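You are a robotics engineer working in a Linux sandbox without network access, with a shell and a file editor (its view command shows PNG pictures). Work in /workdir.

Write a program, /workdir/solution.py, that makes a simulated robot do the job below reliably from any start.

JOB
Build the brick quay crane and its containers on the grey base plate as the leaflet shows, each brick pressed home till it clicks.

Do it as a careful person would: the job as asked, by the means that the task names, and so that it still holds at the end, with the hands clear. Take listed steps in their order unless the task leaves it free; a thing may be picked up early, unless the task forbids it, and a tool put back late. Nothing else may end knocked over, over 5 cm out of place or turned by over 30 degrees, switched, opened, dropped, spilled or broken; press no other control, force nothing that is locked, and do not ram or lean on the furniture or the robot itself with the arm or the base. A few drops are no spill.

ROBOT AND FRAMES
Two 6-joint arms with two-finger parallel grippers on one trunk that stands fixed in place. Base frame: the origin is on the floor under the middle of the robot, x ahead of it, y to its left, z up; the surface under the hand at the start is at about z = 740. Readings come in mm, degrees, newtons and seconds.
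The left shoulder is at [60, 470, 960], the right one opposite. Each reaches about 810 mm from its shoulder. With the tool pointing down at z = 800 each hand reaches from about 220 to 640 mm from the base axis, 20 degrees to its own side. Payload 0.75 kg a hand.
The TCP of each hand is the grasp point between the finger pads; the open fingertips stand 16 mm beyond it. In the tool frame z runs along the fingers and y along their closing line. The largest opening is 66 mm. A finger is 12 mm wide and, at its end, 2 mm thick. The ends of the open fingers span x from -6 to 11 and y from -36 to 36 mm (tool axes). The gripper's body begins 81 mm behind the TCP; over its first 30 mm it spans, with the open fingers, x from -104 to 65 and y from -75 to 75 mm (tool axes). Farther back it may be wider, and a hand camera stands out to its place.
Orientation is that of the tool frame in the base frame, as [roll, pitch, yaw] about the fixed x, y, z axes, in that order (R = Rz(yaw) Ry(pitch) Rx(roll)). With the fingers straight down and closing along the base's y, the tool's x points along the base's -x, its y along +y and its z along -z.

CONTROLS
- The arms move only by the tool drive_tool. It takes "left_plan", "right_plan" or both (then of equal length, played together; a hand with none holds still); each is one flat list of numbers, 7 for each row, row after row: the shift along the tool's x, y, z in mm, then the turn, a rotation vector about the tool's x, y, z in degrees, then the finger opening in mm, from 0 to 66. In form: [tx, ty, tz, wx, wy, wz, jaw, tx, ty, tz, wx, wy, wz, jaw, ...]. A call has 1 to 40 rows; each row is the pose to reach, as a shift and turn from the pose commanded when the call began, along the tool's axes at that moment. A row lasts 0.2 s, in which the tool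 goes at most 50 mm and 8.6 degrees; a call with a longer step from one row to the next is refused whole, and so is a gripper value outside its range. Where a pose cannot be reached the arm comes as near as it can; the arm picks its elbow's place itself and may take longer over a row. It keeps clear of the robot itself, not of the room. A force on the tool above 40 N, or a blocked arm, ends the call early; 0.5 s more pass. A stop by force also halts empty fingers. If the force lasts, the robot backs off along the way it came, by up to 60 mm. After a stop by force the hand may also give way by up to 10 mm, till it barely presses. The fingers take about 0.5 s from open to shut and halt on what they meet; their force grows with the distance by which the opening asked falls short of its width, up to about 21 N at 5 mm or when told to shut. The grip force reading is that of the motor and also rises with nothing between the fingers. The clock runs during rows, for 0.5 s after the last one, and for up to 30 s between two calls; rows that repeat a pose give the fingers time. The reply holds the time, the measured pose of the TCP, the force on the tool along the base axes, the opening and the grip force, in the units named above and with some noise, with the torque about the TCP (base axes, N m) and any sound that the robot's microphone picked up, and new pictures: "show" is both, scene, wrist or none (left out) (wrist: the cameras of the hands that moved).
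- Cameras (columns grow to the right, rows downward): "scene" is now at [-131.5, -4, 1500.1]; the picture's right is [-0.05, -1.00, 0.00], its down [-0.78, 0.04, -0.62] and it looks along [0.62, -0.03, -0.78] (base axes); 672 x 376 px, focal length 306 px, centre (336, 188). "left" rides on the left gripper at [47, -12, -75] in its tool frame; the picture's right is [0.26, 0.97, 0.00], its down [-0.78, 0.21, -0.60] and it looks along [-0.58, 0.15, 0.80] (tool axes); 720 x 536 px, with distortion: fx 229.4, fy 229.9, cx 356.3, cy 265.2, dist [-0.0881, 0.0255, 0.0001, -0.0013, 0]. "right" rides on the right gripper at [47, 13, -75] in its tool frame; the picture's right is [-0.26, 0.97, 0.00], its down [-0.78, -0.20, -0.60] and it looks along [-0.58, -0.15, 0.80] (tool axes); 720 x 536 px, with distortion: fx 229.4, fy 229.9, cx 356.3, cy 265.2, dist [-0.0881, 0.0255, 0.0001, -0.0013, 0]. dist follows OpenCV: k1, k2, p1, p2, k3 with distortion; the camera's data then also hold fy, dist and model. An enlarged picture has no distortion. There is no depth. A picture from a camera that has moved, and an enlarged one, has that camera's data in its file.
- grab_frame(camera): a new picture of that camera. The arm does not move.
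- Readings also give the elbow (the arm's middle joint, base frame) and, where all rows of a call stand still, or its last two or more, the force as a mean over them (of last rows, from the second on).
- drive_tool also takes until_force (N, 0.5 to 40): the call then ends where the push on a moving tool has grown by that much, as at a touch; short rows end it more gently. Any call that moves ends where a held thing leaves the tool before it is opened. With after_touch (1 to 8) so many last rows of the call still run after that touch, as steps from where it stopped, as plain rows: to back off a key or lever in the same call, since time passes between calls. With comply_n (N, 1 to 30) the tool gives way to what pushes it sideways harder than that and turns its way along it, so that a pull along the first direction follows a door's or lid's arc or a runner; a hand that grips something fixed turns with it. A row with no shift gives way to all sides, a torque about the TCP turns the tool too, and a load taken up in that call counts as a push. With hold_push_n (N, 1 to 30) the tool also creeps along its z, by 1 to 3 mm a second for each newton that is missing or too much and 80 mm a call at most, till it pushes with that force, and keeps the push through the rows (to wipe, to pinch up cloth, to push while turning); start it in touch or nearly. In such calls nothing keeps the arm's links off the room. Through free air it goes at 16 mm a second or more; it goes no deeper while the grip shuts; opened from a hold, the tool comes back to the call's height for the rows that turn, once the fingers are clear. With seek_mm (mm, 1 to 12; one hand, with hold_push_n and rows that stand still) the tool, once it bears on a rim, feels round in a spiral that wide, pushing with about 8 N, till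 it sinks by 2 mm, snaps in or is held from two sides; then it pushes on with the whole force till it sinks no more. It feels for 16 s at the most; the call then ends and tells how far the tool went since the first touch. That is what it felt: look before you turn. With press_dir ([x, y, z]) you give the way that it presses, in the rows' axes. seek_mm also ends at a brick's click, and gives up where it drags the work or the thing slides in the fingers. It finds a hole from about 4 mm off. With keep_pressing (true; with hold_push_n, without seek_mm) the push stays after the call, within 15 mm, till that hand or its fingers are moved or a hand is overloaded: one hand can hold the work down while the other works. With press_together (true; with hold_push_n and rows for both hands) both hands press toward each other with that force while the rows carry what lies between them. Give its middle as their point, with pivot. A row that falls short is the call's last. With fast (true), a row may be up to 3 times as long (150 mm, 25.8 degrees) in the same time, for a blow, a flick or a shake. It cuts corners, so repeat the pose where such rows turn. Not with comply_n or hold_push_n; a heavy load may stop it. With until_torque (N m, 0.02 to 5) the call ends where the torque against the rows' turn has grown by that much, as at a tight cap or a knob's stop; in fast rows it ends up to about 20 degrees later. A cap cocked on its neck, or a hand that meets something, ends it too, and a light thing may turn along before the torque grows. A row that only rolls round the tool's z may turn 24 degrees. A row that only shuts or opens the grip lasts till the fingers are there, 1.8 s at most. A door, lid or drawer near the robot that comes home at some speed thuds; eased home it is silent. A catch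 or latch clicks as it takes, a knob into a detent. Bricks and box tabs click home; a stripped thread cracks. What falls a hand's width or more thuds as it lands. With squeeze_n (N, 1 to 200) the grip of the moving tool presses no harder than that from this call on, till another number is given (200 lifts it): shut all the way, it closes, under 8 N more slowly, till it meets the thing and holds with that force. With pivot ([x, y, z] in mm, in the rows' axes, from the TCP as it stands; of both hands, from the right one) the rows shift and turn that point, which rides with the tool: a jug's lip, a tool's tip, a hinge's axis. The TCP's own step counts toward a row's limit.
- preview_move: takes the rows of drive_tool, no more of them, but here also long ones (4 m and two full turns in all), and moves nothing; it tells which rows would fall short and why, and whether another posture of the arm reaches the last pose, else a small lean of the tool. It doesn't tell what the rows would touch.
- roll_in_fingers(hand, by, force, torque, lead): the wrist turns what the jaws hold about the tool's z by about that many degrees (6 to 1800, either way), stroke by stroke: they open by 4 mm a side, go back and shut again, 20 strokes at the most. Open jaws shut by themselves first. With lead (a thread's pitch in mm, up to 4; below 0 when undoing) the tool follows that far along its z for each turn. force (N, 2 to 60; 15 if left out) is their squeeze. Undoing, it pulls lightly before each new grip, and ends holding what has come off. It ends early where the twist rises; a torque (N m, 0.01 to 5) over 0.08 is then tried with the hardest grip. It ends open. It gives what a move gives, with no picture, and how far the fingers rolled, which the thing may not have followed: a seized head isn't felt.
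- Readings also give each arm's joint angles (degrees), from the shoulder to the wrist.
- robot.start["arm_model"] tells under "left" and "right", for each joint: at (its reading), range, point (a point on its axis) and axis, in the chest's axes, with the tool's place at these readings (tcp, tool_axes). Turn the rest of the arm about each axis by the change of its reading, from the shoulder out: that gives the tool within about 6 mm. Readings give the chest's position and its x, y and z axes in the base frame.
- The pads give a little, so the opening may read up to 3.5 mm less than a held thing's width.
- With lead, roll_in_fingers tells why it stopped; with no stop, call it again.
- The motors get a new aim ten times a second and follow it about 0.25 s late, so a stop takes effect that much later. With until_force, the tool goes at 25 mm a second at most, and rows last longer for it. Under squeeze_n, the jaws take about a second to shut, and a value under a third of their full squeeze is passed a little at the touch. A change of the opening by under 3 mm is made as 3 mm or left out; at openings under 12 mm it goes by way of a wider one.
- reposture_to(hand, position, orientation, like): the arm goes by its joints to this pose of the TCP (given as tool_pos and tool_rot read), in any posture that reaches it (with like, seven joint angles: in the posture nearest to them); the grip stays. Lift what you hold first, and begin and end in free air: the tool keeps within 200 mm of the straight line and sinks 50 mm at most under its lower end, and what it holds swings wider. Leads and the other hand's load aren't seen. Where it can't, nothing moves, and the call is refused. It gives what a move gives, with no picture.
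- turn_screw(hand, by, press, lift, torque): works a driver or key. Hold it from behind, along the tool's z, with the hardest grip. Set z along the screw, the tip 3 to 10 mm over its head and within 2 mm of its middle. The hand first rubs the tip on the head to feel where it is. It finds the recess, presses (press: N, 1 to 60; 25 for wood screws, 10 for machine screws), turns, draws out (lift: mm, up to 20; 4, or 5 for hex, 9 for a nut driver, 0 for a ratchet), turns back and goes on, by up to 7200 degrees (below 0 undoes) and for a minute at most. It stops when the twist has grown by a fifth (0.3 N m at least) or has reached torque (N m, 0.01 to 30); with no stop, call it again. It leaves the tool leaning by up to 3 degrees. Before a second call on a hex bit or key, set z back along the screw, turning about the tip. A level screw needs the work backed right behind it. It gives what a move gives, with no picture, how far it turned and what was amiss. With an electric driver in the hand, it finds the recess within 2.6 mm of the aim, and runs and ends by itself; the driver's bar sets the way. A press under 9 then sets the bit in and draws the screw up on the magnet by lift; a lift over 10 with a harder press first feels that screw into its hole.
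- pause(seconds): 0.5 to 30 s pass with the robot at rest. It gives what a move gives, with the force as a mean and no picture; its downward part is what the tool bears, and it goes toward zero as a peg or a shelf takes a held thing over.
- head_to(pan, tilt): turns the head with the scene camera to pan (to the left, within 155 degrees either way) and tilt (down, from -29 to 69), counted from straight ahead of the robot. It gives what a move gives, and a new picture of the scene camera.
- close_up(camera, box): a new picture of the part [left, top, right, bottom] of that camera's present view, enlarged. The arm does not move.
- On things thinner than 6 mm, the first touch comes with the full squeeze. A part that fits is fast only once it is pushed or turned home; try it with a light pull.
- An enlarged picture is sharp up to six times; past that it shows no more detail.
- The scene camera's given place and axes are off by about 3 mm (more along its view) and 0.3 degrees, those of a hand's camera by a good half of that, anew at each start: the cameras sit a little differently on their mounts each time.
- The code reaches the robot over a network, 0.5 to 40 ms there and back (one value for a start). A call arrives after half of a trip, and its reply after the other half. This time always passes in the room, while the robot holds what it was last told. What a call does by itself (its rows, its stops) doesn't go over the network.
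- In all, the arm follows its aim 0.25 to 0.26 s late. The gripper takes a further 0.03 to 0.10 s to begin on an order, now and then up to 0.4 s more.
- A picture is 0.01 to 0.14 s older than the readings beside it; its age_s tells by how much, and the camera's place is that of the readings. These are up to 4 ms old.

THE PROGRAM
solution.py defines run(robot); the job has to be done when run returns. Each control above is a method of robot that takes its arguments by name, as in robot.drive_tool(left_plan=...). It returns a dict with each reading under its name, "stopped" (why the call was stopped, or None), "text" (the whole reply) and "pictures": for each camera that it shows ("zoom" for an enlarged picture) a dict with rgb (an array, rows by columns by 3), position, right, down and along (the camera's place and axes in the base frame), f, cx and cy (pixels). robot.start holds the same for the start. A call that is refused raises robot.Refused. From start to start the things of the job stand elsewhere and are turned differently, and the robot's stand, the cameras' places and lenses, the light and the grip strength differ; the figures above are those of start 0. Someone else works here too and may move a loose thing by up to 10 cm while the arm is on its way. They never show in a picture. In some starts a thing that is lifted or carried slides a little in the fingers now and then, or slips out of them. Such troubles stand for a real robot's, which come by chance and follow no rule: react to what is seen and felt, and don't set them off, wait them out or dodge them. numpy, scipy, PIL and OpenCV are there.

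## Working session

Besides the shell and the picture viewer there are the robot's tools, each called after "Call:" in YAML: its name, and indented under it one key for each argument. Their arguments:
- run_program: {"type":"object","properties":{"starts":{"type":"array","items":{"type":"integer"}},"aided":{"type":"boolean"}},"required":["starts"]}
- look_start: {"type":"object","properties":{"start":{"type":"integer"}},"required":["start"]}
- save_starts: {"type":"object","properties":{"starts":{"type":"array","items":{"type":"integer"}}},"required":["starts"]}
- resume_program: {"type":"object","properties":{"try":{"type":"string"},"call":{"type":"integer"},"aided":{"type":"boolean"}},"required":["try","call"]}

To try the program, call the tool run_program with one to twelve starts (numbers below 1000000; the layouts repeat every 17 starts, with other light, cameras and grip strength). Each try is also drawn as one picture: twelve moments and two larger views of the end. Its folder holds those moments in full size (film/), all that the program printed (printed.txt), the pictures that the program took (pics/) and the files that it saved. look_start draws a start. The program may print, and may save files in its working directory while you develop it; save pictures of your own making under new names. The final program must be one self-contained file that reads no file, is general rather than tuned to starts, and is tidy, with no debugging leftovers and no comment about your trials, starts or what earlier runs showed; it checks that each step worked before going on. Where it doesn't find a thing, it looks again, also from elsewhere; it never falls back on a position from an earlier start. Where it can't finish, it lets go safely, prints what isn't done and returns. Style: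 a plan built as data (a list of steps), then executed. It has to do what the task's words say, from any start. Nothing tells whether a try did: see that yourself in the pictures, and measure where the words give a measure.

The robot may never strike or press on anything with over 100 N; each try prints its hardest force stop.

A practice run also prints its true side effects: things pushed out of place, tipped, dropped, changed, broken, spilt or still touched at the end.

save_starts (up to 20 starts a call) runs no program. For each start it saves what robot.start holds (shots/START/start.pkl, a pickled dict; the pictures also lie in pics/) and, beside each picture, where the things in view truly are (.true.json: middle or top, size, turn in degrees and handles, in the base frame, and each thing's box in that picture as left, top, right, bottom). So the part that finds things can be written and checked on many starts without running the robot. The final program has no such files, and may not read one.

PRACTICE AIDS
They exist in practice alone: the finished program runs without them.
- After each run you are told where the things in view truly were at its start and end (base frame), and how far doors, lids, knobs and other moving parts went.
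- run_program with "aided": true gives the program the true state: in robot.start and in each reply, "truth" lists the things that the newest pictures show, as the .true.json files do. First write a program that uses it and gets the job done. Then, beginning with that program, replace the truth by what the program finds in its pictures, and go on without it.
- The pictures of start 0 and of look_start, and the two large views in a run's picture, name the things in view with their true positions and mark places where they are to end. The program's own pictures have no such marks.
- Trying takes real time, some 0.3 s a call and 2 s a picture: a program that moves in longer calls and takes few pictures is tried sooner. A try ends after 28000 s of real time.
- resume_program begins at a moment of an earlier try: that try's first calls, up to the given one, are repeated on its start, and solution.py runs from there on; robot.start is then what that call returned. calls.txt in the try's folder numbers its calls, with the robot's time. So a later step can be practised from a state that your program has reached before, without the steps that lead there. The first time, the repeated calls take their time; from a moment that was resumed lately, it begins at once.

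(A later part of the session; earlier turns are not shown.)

Call:
run_program:
  starts: [121,123,126,128,129,130,131,132,133,134]

```text
start 121: the program ran to its end; ended at 1259 s after 661 calls; force stops 0; side effects: none; picture: runs/029_start121/film.png
truly, at the start (base frame, mm): grey base plate middle [418.0, -75.0, 745.0], turned 86.0 degrees; red two-by-four brick middle [531.0, -79.0, 752.0], turned 104.0 degrees; blue two-by-four brick middle [530.0, -309.0, 752.0], turned -93.0 degrees; black round brick middle [343.0, 62.0, 752.0], turned 38.0 degrees; black two-by-two brick middle [306.0, -8.0, 752.0], turned -138.0 degrees; black two-by-two brick middle [328.0, -186.0, 752.0], turned -174.0 degrees; green two-by-four brick middle [362.0, 368.0, 752.0], turned 14.0 degrees; white two-by-three brick middle [576.0, 95.0, 752.0], turned -155.0 degrees; yellow two-by-two brick middle [384.0, -211.0, 752.0], turned 151.0 degrees; yellow two-by-two brick middle [551.0, -190.0, 752.0], turned 169.0 degrees; yellow two-by-two brick middle [442.0, -285.0, 752.0], turned -33.0 degrees; yellow two-by-two brick middle [393.0, -378.0, 752.0], turned 51.0 degrees; yellow two-by-ten building plate middle [495.0, 184.0, 745.0], turned -94.0 degrees; blue two-by-two brick middle [585.0, -280.0, 752.0], turned 138.0 degrees; red two-by-two brick middle [403.0, 275.0, 752.0], turned -30.0 degrees; clear blue two-by-two brick middle [473.0, -407.0, 752.0], turned 106.0 degrees
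truly, at the end (base frame, mm): grey base plate middle [418.0, -79.0, 745.0], turned 87.0 degrees; red two-by-four brick middle [389.0, -29.0, 758.0], turned -93.0 degrees; blue two-by-four brick middle [384.0, -125.0, 758.0], turned 87.0 degrees; black round brick middle [438.0, -168.0, 758.0], turned 93.0 degrees; black two-by-two brick middle [453.0, -16.0, 758.0], turned 87.0 degrees; black two-by-two brick middle [449.0, -112.0, 758.0], turned 177.0 degrees; green two-by-four brick middle [388.0, -45.0, 777.0], turned -93.0 degrees; white two-by-three brick middle [385.0, -117.0, 777.0], turned -93.0 degrees; yellow two-by-two brick middle [453.0, -16.0, 777.0], turned -3.0 degrees; yellow two-by-two brick middle [449.0, -112.0, 777.0], turned 87.0 degrees; yellow two-by-two brick middle [453.0, -16.0, 796.0], turned 177.0 degrees; yellow two-by-two brick middle [449.0, -112.0, 796.0], turned -3.0 degrees; yellow two-by-ten building plate middle [450.0, -80.0, 809.0], turned 87.0 degrees; blue two-by-two brick middle [453.0, -16.0, 822.0], turned -93.0 degrees; red two-by-two brick middle [451.0, -64.0, 822.0], turned -3.0 degrees; clear blue two-by-two brick middle [449.0, -112.0, 822.0], turned -3.0 degrees
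panel 2, red 2x4: the red 2x4 is not where it was
built 19 heard {'click': 19, 'pop': 0, 'thud': 0} calls 661 {'taps': 97, 'pics': 276, 'surveys': 3, 'pushes': 1, 'picks': 27} real 2342 rss 380

start 123: the program ran to its end; ended at 1289 s after 677 calls; force stops 0; side effects: none; picture: runs/029_start123/film.png
truly, at the start (base frame, mm): grey base plate middle [511.0, -122.0, 745.0], turned -58.0 degrees; red two-by-four brick middle [577.0, -286.0, 752.0], turned 88.0 degrees; blue two-by-four brick middle [343.0, -72.0, 752.0], turned -68.0 degrees; black round brick middle [627.0, 137.0, 752.0], turned -139.0 degrees; black two-by-two brick middle [345.0, -199.0, 752.0], turned -66.0 degrees; black two-by-two brick middle [312.0, -256.0, 752.0], turned 10.0 degrees; green two-by-four brick middle [330.0, 170.0, 752.0], turned -68.0 degrees; white two-by-three brick middle [341.0, 86.0, 752.0], turned 1.0 degrees; yellow two-by-two brick middle [576.0, 23.0, 752.0], turned -9.0 degrees; yellow two-by-two brick middle [455.0, -282.0, 752.0], turned 95.0 degrees; yellow two-by-two brick middle [276.0, -70.0, 752.0], turned -144.0 degrees; yellow two-by-two brick middle [564.0, -436.0, 752.0], turned -26.0 degrees; yellow two-by-ten building plate middle [441.0, 158.0, 745.0], turned -114.0 degrees; blue two-by-two brick middle [307.0, -353.0, 752.0], turned -145.0 degrees; red two-by-two brick middle [528.0, 99.0, 752.0], turned 175.0 degrees; clear blue two-by-two brick middle [456.0, -382.0, 752.0], turned 112.0 degrees
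truly, at the end (base frame, mm): grey base plate middle [501.0, -134.0, 745.0], turned -58.0 degrees; red two-by-four brick middle [448.0, -110.0, 758.0], turned -58.0 degrees; blue two-by-four brick middle [499.0, -192.0, 758.0], turned 122.0 degrees; black round brick middle [568.0, -196.0, 758.0], turned 111.0 degrees; black two-by-two brick middle [494.0, -63.0, 758.0], turned -58.0 degrees; black two-by-two brick middle [545.0, -144.0, 758.0], turned 32.0 degrees; green two-by-four brick middle [456.0, -124.0, 777.0], turned 122.0 degrees; white two-by-three brick middle [495.0, -185.0, 777.0], turned -58.0 degrees; yellow two-by-two brick middle [544.0, -144.0, 797.0], turned 32.0 degrees; yellow two-by-two brick middle [494.0, -63.0, 777.0], turned 122.0 degrees; yellow two-by-two brick middle [545.0, -144.0, 777.0], turned 32.0 degrees; yellow two-by-two brick middle [493.0, -63.0, 796.0], turned -58.0 degrees; yellow two-by-ten building plate middle [527.0, -117.0, 809.0], turned 122.0 degrees; blue two-by-two brick middle [493.0, -63.0, 822.0], turned 122.0 degrees; red two-by-two brick middle [519.0, -103.0, 822.0], turned 32.0 degrees; clear blue two-by-two brick middle [544.0, -144.0, 822.0], turned 32.0 degrees
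panel 2, black bollard: the black bollard is not where it was
built 19 heard {'click': 19, 'pop': 0, 'thud': 0} calls 677 {'taps': 95, 'pics': 273, 'surveys': 3, 'pushes': 1, 'picks': 29} real 2420 rss 383

start 126: the program ran to its end; ended at 1425 s after 753 calls; force stops 0; side effects: none; picture: runs/029_start126/film.png
truly, at the start (base frame, mm): grey base plate middle [386.0, -108.0, 745.0], turned -173.0 degrees; red two-by-four brick middle [508.0, -216.0, 752.0], turned 5.0 degrees; blue two-by-four brick middle [355.0, -242.0, 752.0], turned 71.0 degrees; black round brick middle [284.0, 188.0, 752.0], turned 170.0 degrees; black two-by-two brick middle [537.0, -101.0, 752.0], turned 35.0 degrees; black two-by-two brick middle [582.0, -272.0, 752.0], turned -120.0 degrees; green two-by-four brick middle [311.0, 368.0, 752.0], turned 8.0 degrees; white two-by-three brick middle [337.0, 1.0, 752.0], turned 30.0 degrees; yellow two-by-two brick middle [678.0, 166.0, 752.0], turned -156.0 degrees; yellow two-by-two brick middle [440.0, -214.0, 752.0], turned -92.0 degrees; yellow two-by-two brick middle [413.0, 86.0, 752.0], turned 74.0 degrees; yellow two-by-two brick middle [507.0, -377.0, 752.0], turned -102.0 degrees; yellow two-by-ten building plate middle [396.0, 250.0, 745.0], turned -12.0 degrees; blue two-by-two brick middle [406.0, -336.0, 752.0], turned -122.0 degrees; red two-by-two brick middle [555.0, 202.0, 752.0], turned -146.0 degrees; clear blue two-by-two brick middle [500.0, -286.0, 752.0], turned 115.0 degrees
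truly, at the end (base frame, mm): grey base plate middle [383.0, -110.0, 745.0], turned -172.0 degrees; red two-by-four brick middle [426.0, -71.0, 758.0], turned -171.0 degrees; blue two-by-four brick middle [331.0, -85.0, 758.0], turned -171.0 degrees; black round brick middle [299.0, -146.0, 758.0], turned -148.0 degrees; black two-by-two brick middle [356.0, -146.0, 758.0], turned -172.0 degrees; black two-by-two brick middle [451.0, -132.0, 758.0], turned 99.0 degrees; green two-by-four brick middle [410.0, -73.0, 777.0], turned -171.0 degrees; white two-by-three brick middle [338.0, -84.0, 777.0], turned -171.0 degrees; yellow two-by-two brick middle [356.0, -146.0, 797.0], turned -81.0 degrees; yellow two-by-two brick middle [451.0, -132.0, 777.0], turned 99.0 degrees; yellow two-by-two brick middle [451.0, -132.0, 797.0], turned -171.0 degrees; yellow two-by-two brick middle [356.0, -146.0, 777.0], turned -172.0 degrees; yellow two-by-ten building plate middle [388.0, -141.0, 809.0], turned -171.0 degrees; blue two-by-two brick middle [451.0, -132.0, 822.0], turned 9.0 degrees; red two-by-two brick middle [403.0, -139.0, 822.0], turned 9.0 degrees; clear blue two-by-two brick middle [356.0, -146.0, 822.0], turned -81.0 degrees
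panel 2, black bollard: the black bollard is not where it was
built 19 heard {'click': 19, 'pop': 0, 'thud': 0} calls 753 {'taps': 108, 'pics': 307, 'surveys': 3, 'pushes': 2, 'picks': 29} real 2586 rss 382

start 128: the program ran to its end; ended at 1209 s after 662 calls; force stops 0; side effects: none; picture: runs/029_start128/film.png
truly, at the start (base frame, mm): grey base plate middle [400.0, -276.0, 745.0], turned 93.0 degrees; red two-by-four brick middle [299.0, -374.0, 752.0], turned 63.0 degrees; blue two-by-four brick middle [280.0, -494.0, 752.0], turned -72.0 degrees; black round brick middle [413.0, 195.0, 752.0], turned 118.0 degrees; black two-by-two brick middle [297.0, 143.0, 752.0], turned 66.0 degrees; black two-by-two brick middle [493.0, -443.0, 752.0], turned -171.0 degrees; green two-by-four brick middle [285.0, -120.0, 752.0], turned 163.0 degrees; white two-by-three brick middle [355.0, -33.0, 752.0], turned -135.0 degrees; yellow two-by-two brick middle [284.0, 54.0, 752.0], turned -151.0 degrees; yellow two-by-two brick middle [526.0, -332.0, 752.0], turned 174.0 degrees; yellow two-by-two brick middle [360.0, -539.0, 752.0], turned -52.0 degrees; yellow two-by-two brick middle [307.0, -303.0, 752.0], turned 163.0 degrees; yellow two-by-ten building plate middle [430.0, 3.0, 745.0], turned -85.0 degrees; blue two-by-two brick middle [548.0, -233.0, 752.0], turned 155.0 degrees; red two-by-two brick middle [489.0, -176.0, 752.0], turned 1.0 degrees; clear blue two-by-two brick middle [418.0, -457.0, 752.0], turned 21.0 degrees
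truly, at the end (base frame, mm): grey base plate middle [397.0, -280.0, 745.0], turned 94.0 degrees; red two-by-four brick middle [362.0, -234.0, 758.0], turned 94.0 degrees; blue two-by-four brick middle [368.0, -330.0, 758.0], turned 94.0 degrees; black round brick middle [427.0, -366.0, 758.0], turned 48.0 degrees; black two-by-two brick middle [431.0, -309.0, 758.0], turned -86.0 degrees; black two-by-two brick middle [424.0, -213.0, 758.0], turned 4.0 degrees; green two-by-four brick middle [363.0, -250.0, 777.0], turned -86.0 degrees; white two-by-three brick middle [368.0, -322.0, 777.0], turned 94.0 degrees; yellow two-by-two brick middle [431.0, -309.0, 796.0], turned -86.0 degrees; yellow two-by-two brick middle [431.0, -309.0, 777.0], turned 94.0 degrees; yellow two-by-two brick middle [424.0, -214.0, 797.0], turned -176.0 degrees; yellow two-by-two brick middle [424.0, -213.0, 777.0], turned -86.0 degrees; yellow two-by-ten building plate middle [429.0, -277.0, 809.0], turned 94.0 degrees; blue two-by-two brick middle [424.0, -214.0, 822.0], turned 4.0 degrees; red two-by-two brick middle [428.0, -261.0, 822.0], turned -86.0 degrees; clear blue two-by-two brick middle [431.0, -309.0, 822.0], turned -86.0 degrees
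panel 2, black bollard: the black bollard is not where it was
built 19 heard {'click': 20, 'pop': 1, 'thud': 0} calls 662 {'taps': 90, 'pics': 290, 'surveys': 3, 'pushes': 1, 'picks': 23} real 2464 rss 383

start 129: the program ran to its end; ended at 1297 s after 685 calls; force stops 0; side effects: none; picture: runs/029_start129/film.png
truly, at the start (base frame, mm): grey base plate middle [453.0, -17.0, 745.0], turned 95.0 degrees; red two-by-four brick middle [601.0, 45.0, 752.0], turned 59.0 degrees; blue two-by-four brick middle [417.0, -231.0, 752.0], turned -67.0 degrees; black round brick middle [713.0, 234.0, 752.0], turned 151.0 degrees; black two-by-two brick middle [341.0, 115.0, 752.0], turned 11.0 degrees; black two-by-two brick middle [546.0, -261.0, 752.0], turned -11.0 degrees; green two-by-four brick middle [385.0, 333.0, 752.0], turned 151.0 degrees; white two-by-three brick middle [555.0, 203.0, 752.0], turned 94.0 degrees; yellow two-by-two brick middle [521.0, -182.0, 752.0], turned 15.0 degrees; yellow two-by-two brick middle [550.0, -60.0, 752.0], turned -157.0 degrees; yellow two-by-two brick middle [358.0, -106.0, 752.0], turned 75.0 degrees; yellow two-by-two brick middle [336.0, -19.0, 752.0], turned 172.0 degrees; yellow two-by-ten building plate middle [488.0, 226.0, 745.0], turned -100.0 degrees; blue two-by-two brick middle [616.0, -168.0, 752.0], turned 85.0 degrees; red two-by-two brick middle [614.0, 200.0, 752.0], turned 141.0 degrees; clear blue two-by-two brick middle [612.0, -71.0, 752.0], turned -26.0 degrees
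truly, at the end (base frame, mm): grey base plate middle [451.0, -20.0, 745.0], turned 94.0 degrees; red two-by-four brick middle [416.0, 26.0, 758.0], turned -86.0 degrees; blue two-by-four brick middle [423.0, -70.0, 758.0], turned 94.0 degrees; black round brick middle [482.0, -106.0, 758.0], turned 69.0 degrees; black two-by-two brick middle [478.0, 47.0, 758.0], turned -86.0 degrees; black two-by-two brick middle [486.0, -49.0, 758.0], turned 4.0 degrees; green two-by-four brick middle [417.0, 10.0, 777.0], turned -86.0 degrees; white two-by-three brick middle [423.0, -62.0, 777.0], turned 94.0 degrees; yellow two-by-two brick middle [478.0, 47.0, 796.0], turned -86.0 degrees; yellow two-by-two brick middle [486.0, -49.0, 796.0], turned -86.0 degrees; yellow two-by-two brick middle [486.0, -49.0, 777.0], turned 4.0 degrees; yellow two-by-two brick middle [478.0, 47.0, 777.0], turned -176.0 degrees; yellow two-by-ten building plate middle [483.0, -17.0, 809.0], turned 94.0 degrees; blue two-by-two brick middle [478.0, 47.0, 822.0], turned -176.0 degrees; red two-by-two brick middle [482.0, -1.0, 822.0], turned 94.0 degrees; clear blue two-by-two brick middle [486.0, -49.0, 822.0], turned 4.0 degrees
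built 19 heard {'click': 19, 'pop': 0, 'thud': 0} calls 685 {'taps': 97, 'pics': 270, 'surveys': 2, 'pushes': 1, 'picks': 27} real 2453 rss 362

start 130: the program ran to its end; ended at 946 s after 557 calls; force stops 0; side effects: none; picture: runs/029_start130/film.png
truly, at the start (base frame, mm): grey base plate middle [401.0, -273.0, 745.0], turned 90.0 degrees; red two-by-four brick middle [301.0, -250.0, 752.0], turned 131.0 degrees; blue two-by-four brick middle [395.0, -459.0, 752.0], turned 86.0 degrees; black round brick middle [433.0, -143.0, 752.0], turned 59.0 degrees; black two-by-two brick middle [526.0, -320.0, 752.0], turned 2.0 degrees; black two-by-two brick middle [291.0, -604.0, 752.0], turned 141.0 degrees; green two-by-four brick middle [510.0, 32.0, 752.0], turned 87.0 degrees; white two-by-three brick middle [487.0, -239.0, 752.0], turned -79.0 degrees; yellow two-by-two brick middle [501.0, -393.0, 752.0], turned 45.0 degrees; yellow two-by-two brick middle [481.0, -485.0, 752.0], turned -125.0 degrees; yellow two-by-two brick middle [327.0, -546.0, 752.0], turned 175.0 degrees; yellow two-by-two brick middle [460.0, -602.0, 752.0], turned -146.0 degrees; yellow two-by-ten building plate middle [397.0, -10.0, 745.0], turned -84.0 degrees; blue two-by-two brick middle [382.0, -614.0, 752.0], turned 41.0 degrees; red two-by-two brick middle [666.0, -109.0, 752.0], turned 101.0 degrees; clear blue two-by-two brick middle [331.0, -403.0, 752.0], turned -89.0 degrees
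truly, at the end (base frame, mm): grey base plate middle [403.0, -277.0, 745.0], turned 91.0 degrees; red two-by-four brick middle [370.0, -230.0, 758.0], turned -89.0 degrees; blue two-by-four brick middle [372.0, -326.0, 758.0], turned -89.0 degrees; black round brick middle [429.0, -365.0, 758.0], turned -25.0 degrees; black two-by-two brick middle [433.0, -213.0, 758.0], turned -89.0 degrees; black two-by-two brick middle [436.0, -309.0, 758.0], turned 1.0 degrees; green two-by-four brick middle [370.0, -246.0, 777.0], turned 91.0 degrees; white two-by-three brick middle [372.0, -318.0, 777.0], turned 91.0 degrees; yellow two-by-two brick middle [433.0, -213.0, 777.0], turned -89.0 degrees; yellow two-by-two brick middle [435.0, -309.0, 777.0], turned -179.0 degrees; yellow two-by-two brick middle [433.0, -213.0, 797.0], turned 1.0 degrees; yellow two-by-two brick middle [435.0, -309.0, 796.0], turned -179.0 degrees; yellow two-by-ten building plate middle [435.0, -277.0, 809.0], turned 91.0 degrees; blue two-by-two brick middle [433.0, -213.0, 822.0], turned -89.0 degrees; red two-by-two brick middle [434.0, -261.0, 822.0], turned 1.0 degrees; clear blue two-by-two brick middle [435.0, -309.0, 822.0], turned -179.0 degrees
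built 19 heard {'click': 19, 'pop': 0, 'thud': 0} calls 557 {'taps': 83, 'pics': 248, 'surveys': 2, 'pushes': 0, 'picks': 21} real 1951 rss 369

start 131: the program ran to its end; ended at 1141 s after 600 calls; force stops 0; side effects: none; picture: runs/029_start131/film.png
truly, at the start (base frame, mm): grey base plate middle [395.0, -67.0, 745.0], turned 86.0 degrees; red two-by-four brick middle [449.0, -298.0, 752.0], turned -149.0 degrees; blue two-by-four brick middle [338.0, -243.0, 752.0], turned 94.0 degrees; black round brick middle [295.0, 193.0, 752.0], turned 139.0 degrees; black two-by-two brick middle [409.0, 67.0, 752.0], turned 2.0 degrees; black two-by-two brick middle [472.0, -232.0, 752.0], turned 170.0 degrees; green two-by-four brick middle [613.0, 159.0, 752.0], turned -2.0 degrees; white two-by-three brick middle [500.0, -23.0, 752.0], turned -72.0 degrees; yellow two-by-two brick middle [539.0, 84.0, 752.0], turned 132.0 degrees; yellow two-by-two brick middle [296.0, -111.0, 752.0], turned -148.0 degrees; yellow two-by-two brick middle [354.0, -368.0, 752.0], turned 30.0 degrees; yellow two-by-two brick middle [290.0, -395.0, 752.0], turned -143.0 degrees; yellow two-by-ten building plate middle [361.0, 118.0, 745.0], turned 178.0 degrees; blue two-by-two brick middle [271.0, -211.0, 752.0], turned 168.0 degrees; red two-by-two brick middle [488.0, 163.0, 752.0], turned 146.0 degrees; clear blue two-by-two brick middle [496.0, -100.0, 752.0], turned -52.0 degrees
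truly, at the end (base frame, mm): grey base plate middle [387.0, -73.0, 745.0], turned 86.0 degrees; red two-by-four brick middle [358.0, -23.0, 758.0], turned -94.0 degrees; blue two-by-four brick middle [352.0, -119.0, 758.0], turned -94.0 degrees; black round brick middle [405.0, -163.0, 758.0], turned -39.0 degrees; black two-by-two brick middle [417.0, -107.0, 758.0], turned -4.0 degrees; black two-by-two brick middle [423.0, -12.0, 758.0], turned -4.0 degrees; green two-by-four brick middle [357.0, -39.0, 777.0], turned -94.0 degrees; white two-by-three brick middle [352.0, -111.0, 777.0], turned -94.0 degrees; yellow two-by-two brick middle [417.0, -107.0, 797.0], turned 176.0 degrees; yellow two-by-two brick middle [423.0, -12.0, 777.0], turned 86.0 degrees; yellow two-by-two brick middle [417.0, -107.0, 777.0], turned -4.0 degrees; yellow two-by-two brick middle [423.0, -12.0, 796.0], turned 86.0 degrees; yellow two-by-ten building plate middle [419.0, -76.0, 809.0], turned -94.0 degrees; blue two-by-two brick middle [423.0, -12.0, 822.0], turned 86.0 degrees; red two-by-two brick middle [420.0, -60.0, 822.0], turned -4.0 degrees; clear blue two-by-two brick middle [416.0, -108.0, 822.0], turned -94.0 degrees
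built 19 heard {'click': 19, 'pop': 0, 'thud': 0} calls 600 {'taps': 86, 'pics': 251, 'surveys': 2, 'pushes': 1, 'picks': 22} real 2286 rss 373

start 132: the program ran to its end; ended at 1141 s after 615 calls; force stops 0; side effects: none; picture: runs/029_start132/film.png
truly, at the start (base frame, mm): grey base plate middle [387.0, -90.0, 745.0], turned 86.0 degrees; red two-by-four brick middle [555.0, -24.0, 752.0], turned 75.0 degrees; blue two-by-four brick middle [414.0, -255.0, 752.0], turned -127.0 degrees; black round brick middle [486.0, -187.0, 752.0], turned 163.0 degrees; black two-by-two brick middle [388.0, 69.0, 752.0], turned -109.0 degrees; black two-by-two brick middle [316.0, -239.0, 752.0], turned -73.0 degrees; green two-by-four brick middle [333.0, 305.0, 752.0], turned -30.0 degrees; white two-by-three brick middle [491.0, 48.0, 752.0], turned 13.0 degrees; yellow two-by-two brick middle [591.0, 114.0, 752.0], turned -116.0 degrees; yellow two-by-two brick middle [515.0, -234.0, 752.0], turned -106.0 degrees; yellow two-by-two brick middle [285.0, -176.0, 752.0], turned 75.0 degrees; yellow two-by-two brick middle [391.0, -376.0, 752.0], turned -166.0 degrees; yellow two-by-ten building plate middle [485.0, 260.0, 745.0], turned 180.0 degrees; blue two-by-two brick middle [485.0, -423.0, 752.0], turned -133.0 degrees; red two-by-two brick middle [454.0, 142.0, 752.0], turned -87.0 degrees; clear blue two-by-two brick middle [512.0, -355.0, 752.0], turned 160.0 degrees
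truly, at the end (base frame, mm): grey base plate middle [377.0, -99.0, 745.0], turned 86.0 degrees; red two-by-four brick middle [349.0, -49.0, 758.0], turned -94.0 degrees; blue two-by-four brick middle [342.0, -144.0, 758.0], turned 86.0 degrees; black round brick middle [396.0, -188.0, 758.0], turned 96.0 degrees; black two-by-two brick middle [407.0, -132.0, 758.0], turned -4.0 degrees; black two-by-two brick middle [413.0, -37.0, 758.0], turned 176.0 degrees; green two-by-four brick middle [348.0, -65.0, 777.0], turned 86.0 degrees; white two-by-three brick middle [343.0, -136.0, 777.0], turned 86.0 degrees; yellow two-by-two brick middle [407.0, -133.0, 797.0], turned 86.0 degrees; yellow two-by-two brick middle [407.0, -133.0, 777.0], turned 176.0 degrees; yellow two-by-two brick middle [413.0, -37.0, 777.0], turned -4.0 degrees; yellow two-by-two brick middle [413.0, -37.0, 797.0], turned -4.0 degrees; yellow two-by-ten building plate middle [409.0, -101.0, 809.0], turned 86.0 degrees; blue two-by-two brick middle [413.0, -37.0, 822.0], turned -94.0 degrees; red two-by-two brick middle [410.0, -85.0, 822.0], turned 176.0 degrees; clear blue two-by-two brick middle [407.0, -133.0, 822.0], turned -3.0 degrees
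built 19 heard {'click': 19, 'pop': 0, 'thud': 0} calls 615 {'taps': 85, 'pics': 252, 'surveys': 2, 'pushes': 1, 'picks': 25} real 2196 rss 370

start 133: the program ran to its end; ended at 1112 s after 630 calls; force stops 0; side effects: none; picture: runs/029_start133/film.png
truly, at the start (base frame, mm): grey base plate middle [446.0, -224.0, 745.0], turned 92.0 degrees; red two-by-four brick middle [628.0, -478.0, 752.0], turned 62.0 degrees; blue two-by-four brick middle [357.0, -230.0, 752.0], turned -89.0 degrees; black round brick middle [599.0, 93.0, 752.0], turned 145.0 degrees; black two-by-two brick middle [545.0, -100.0, 752.0], turned 107.0 degrees; black two-by-two brick middle [468.0, -480.0, 752.0], turned -132.0 degrees; green two-by-four brick middle [356.0, 42.0, 752.0], turned 83.0 degrees; white two-by-three brick middle [411.0, 120.0, 752.0], turned 56.0 degrees; yellow two-by-two brick middle [457.0, 213.0, 752.0], turned 44.0 degrees; yellow two-by-two brick middle [559.0, -457.0, 752.0], turned -41.0 degrees; yellow two-by-two brick middle [537.0, -323.0, 752.0], turned -77.0 degrees; yellow two-by-two brick middle [604.0, -285.0, 752.0], turned 142.0 degrees; yellow two-by-ten building plate middle [472.0, 44.0, 745.0], turned -92.0 degrees; blue two-by-two brick middle [386.0, -515.0, 752.0], turned -150.0 degrees; red two-by-two brick middle [545.0, 11.0, 752.0], turned -1.0 degrees; clear blue two-by-two brick middle [493.0, -555.0, 752.0], turned 130.0 degrees
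truly, at the end (base frame, mm): grey base plate middle [447.0, -226.0, 745.0], turned 94.0 degrees; red two-by-four brick middle [412.0, -180.0, 758.0], turned -86.0 degrees; blue two-by-four brick middle [418.0, -276.0, 758.0], turned -86.0 degrees; black round brick middle [476.0, -312.0, 758.0], turned 56.0 degrees; black two-by-two brick middle [481.0, -256.0, 758.0], turned -176.0 degrees; black two-by-two brick middle [475.0, -160.0, 758.0], turned 94.0 degrees; green two-by-four brick middle [413.0, -196.0, 777.0], turned -86.0 degrees; white two-by-three brick middle [417.0, -268.0, 777.0], turned -86.0 degrees; yellow two-by-two brick middle [480.0, -256.0, 797.0], turned -176.0 degrees; yellow two-by-two brick middle [475.0, -160.0, 797.0], turned 94.0 degrees; yellow two-by-two brick middle [475.0, -160.0, 777.0], turned 94.0 degrees; yellow two-by-two brick middle [481.0, -256.0, 777.0], turned -176.0 degrees; yellow two-by-ten building plate middle [478.0, -224.0, 809.0], turned 94.0 degrees; blue two-by-two brick middle [474.0, -160.0, 822.0], turned 94.0 degrees; red two-by-two brick middle [477.0, -208.0, 822.0], turned 93.0 degrees; clear blue two-by-two brick middle [480.0, -256.0, 822.0], turned -86.0 degrees
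panel 6, yellow 2x2: the yellow 2x2 is not where it was
built 19 heard {'click': 19, 'pop': 0, 'thud': 0} calls 630 {'taps': 87, 'pics': 266, 'surveys': 3, 'pushes': 1, 'picks': 25} real 2221 rss 384

start 134: the program ran to its end; ended at 1026 s after 565 calls; force stops 0; side effects: none; picture: runs/029_start134/film.png
truly, at the start (base frame, mm): grey base plate middle [401.0, -173.0, 745.0], turned 90.0 degrees; red two-by-four brick middle [516.0, -209.0, 752.0], turned 160.0 degrees; blue two-by-four brick middle [507.0, -455.0, 752.0], turned 27.0 degrees; black round brick middle [266.0, -67.0, 752.0], turned -42.0 degrees; black two-by-two brick middle [329.0, 41.0, 752.0], turned 105.0 degrees; black two-by-two brick middle [485.0, -523.0, 752.0], turned -177.0 degrees; green two-by-four brick middle [375.0, 248.0, 752.0], turned -133.0 degrees; white two-by-three brick middle [587.0, 23.0, 752.0], turned 26.0 degrees; yellow two-by-two brick middle [583.0, -286.0, 752.0], turned 63.0 degrees; yellow two-by-two brick middle [522.0, -18.0, 752.0], turned -68.0 degrees; yellow two-by-two brick middle [407.0, -475.0, 752.0], turned 169.0 degrees; yellow two-by-two brick middle [335.0, -352.0, 752.0], turned 62.0 degrees; yellow two-by-ten building plate middle [400.0, 57.0, 745.0], turned -83.0 degrees; blue two-by-two brick middle [512.0, -119.0, 752.0], turned 77.0 degrees; red two-by-two brick middle [316.0, 176.0, 752.0], turned 20.0 degrees; clear blue two-by-two brick middle [478.0, -361.0, 752.0], turned 55.0 degrees
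truly, at the end (base frame, mm): grey base plate middle [398.0, -178.0, 745.0], turned 90.0 degrees; red two-by-four brick middle [366.0, -130.0, 758.0], turned -90.0 degrees; blue two-by-four brick middle [366.0, -226.0, 758.0], turned -90.0 degrees; black round brick middle [422.0, -265.0, 758.0], turned 75.0 degrees; black two-by-two brick middle [430.0, -114.0, 758.0], turned -90.0 degrees; black two-by-two brick middle [430.0, -210.0, 758.0], turned 0.0 degrees; green two-by-four brick middle [366.0, -146.0, 777.0], turned 90.0 degrees; white two-by-three brick middle [366.0, -218.0, 777.0], turned 90.0 degrees; yellow two-by-two brick middle [430.0, -210.0, 777.0], turned 180.0 degrees; yellow two-by-two brick middle [430.0, -210.0, 797.0], turned 0.0 degrees; yellow two-by-two brick middle [430.0, -114.0, 797.0], turned 0.0 degrees; yellow two-by-two brick middle [430.0, -114.0, 777.0], turned -90.0 degrees; yellow two-by-ten building plate middle [430.0, -178.0, 809.0], turned 90.0 degrees; blue two-by-two brick middle [430.0, -114.0, 822.0], turned 0.0 degrees; red two-by-two brick middle [430.0, -162.0, 822.0], turned -90.0 degrees; clear blue two-by-two brick middle [430.0, -210.0, 822.0], turned -90.0 degrees
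built 19 heard {'click': 19, 'pop': 0, 'thud': 0} calls 565 {'taps': 77, 'pics': 232, 'surveys': 2, 'pushes': 1, 'picks': 23} real 2076 rss 375
```

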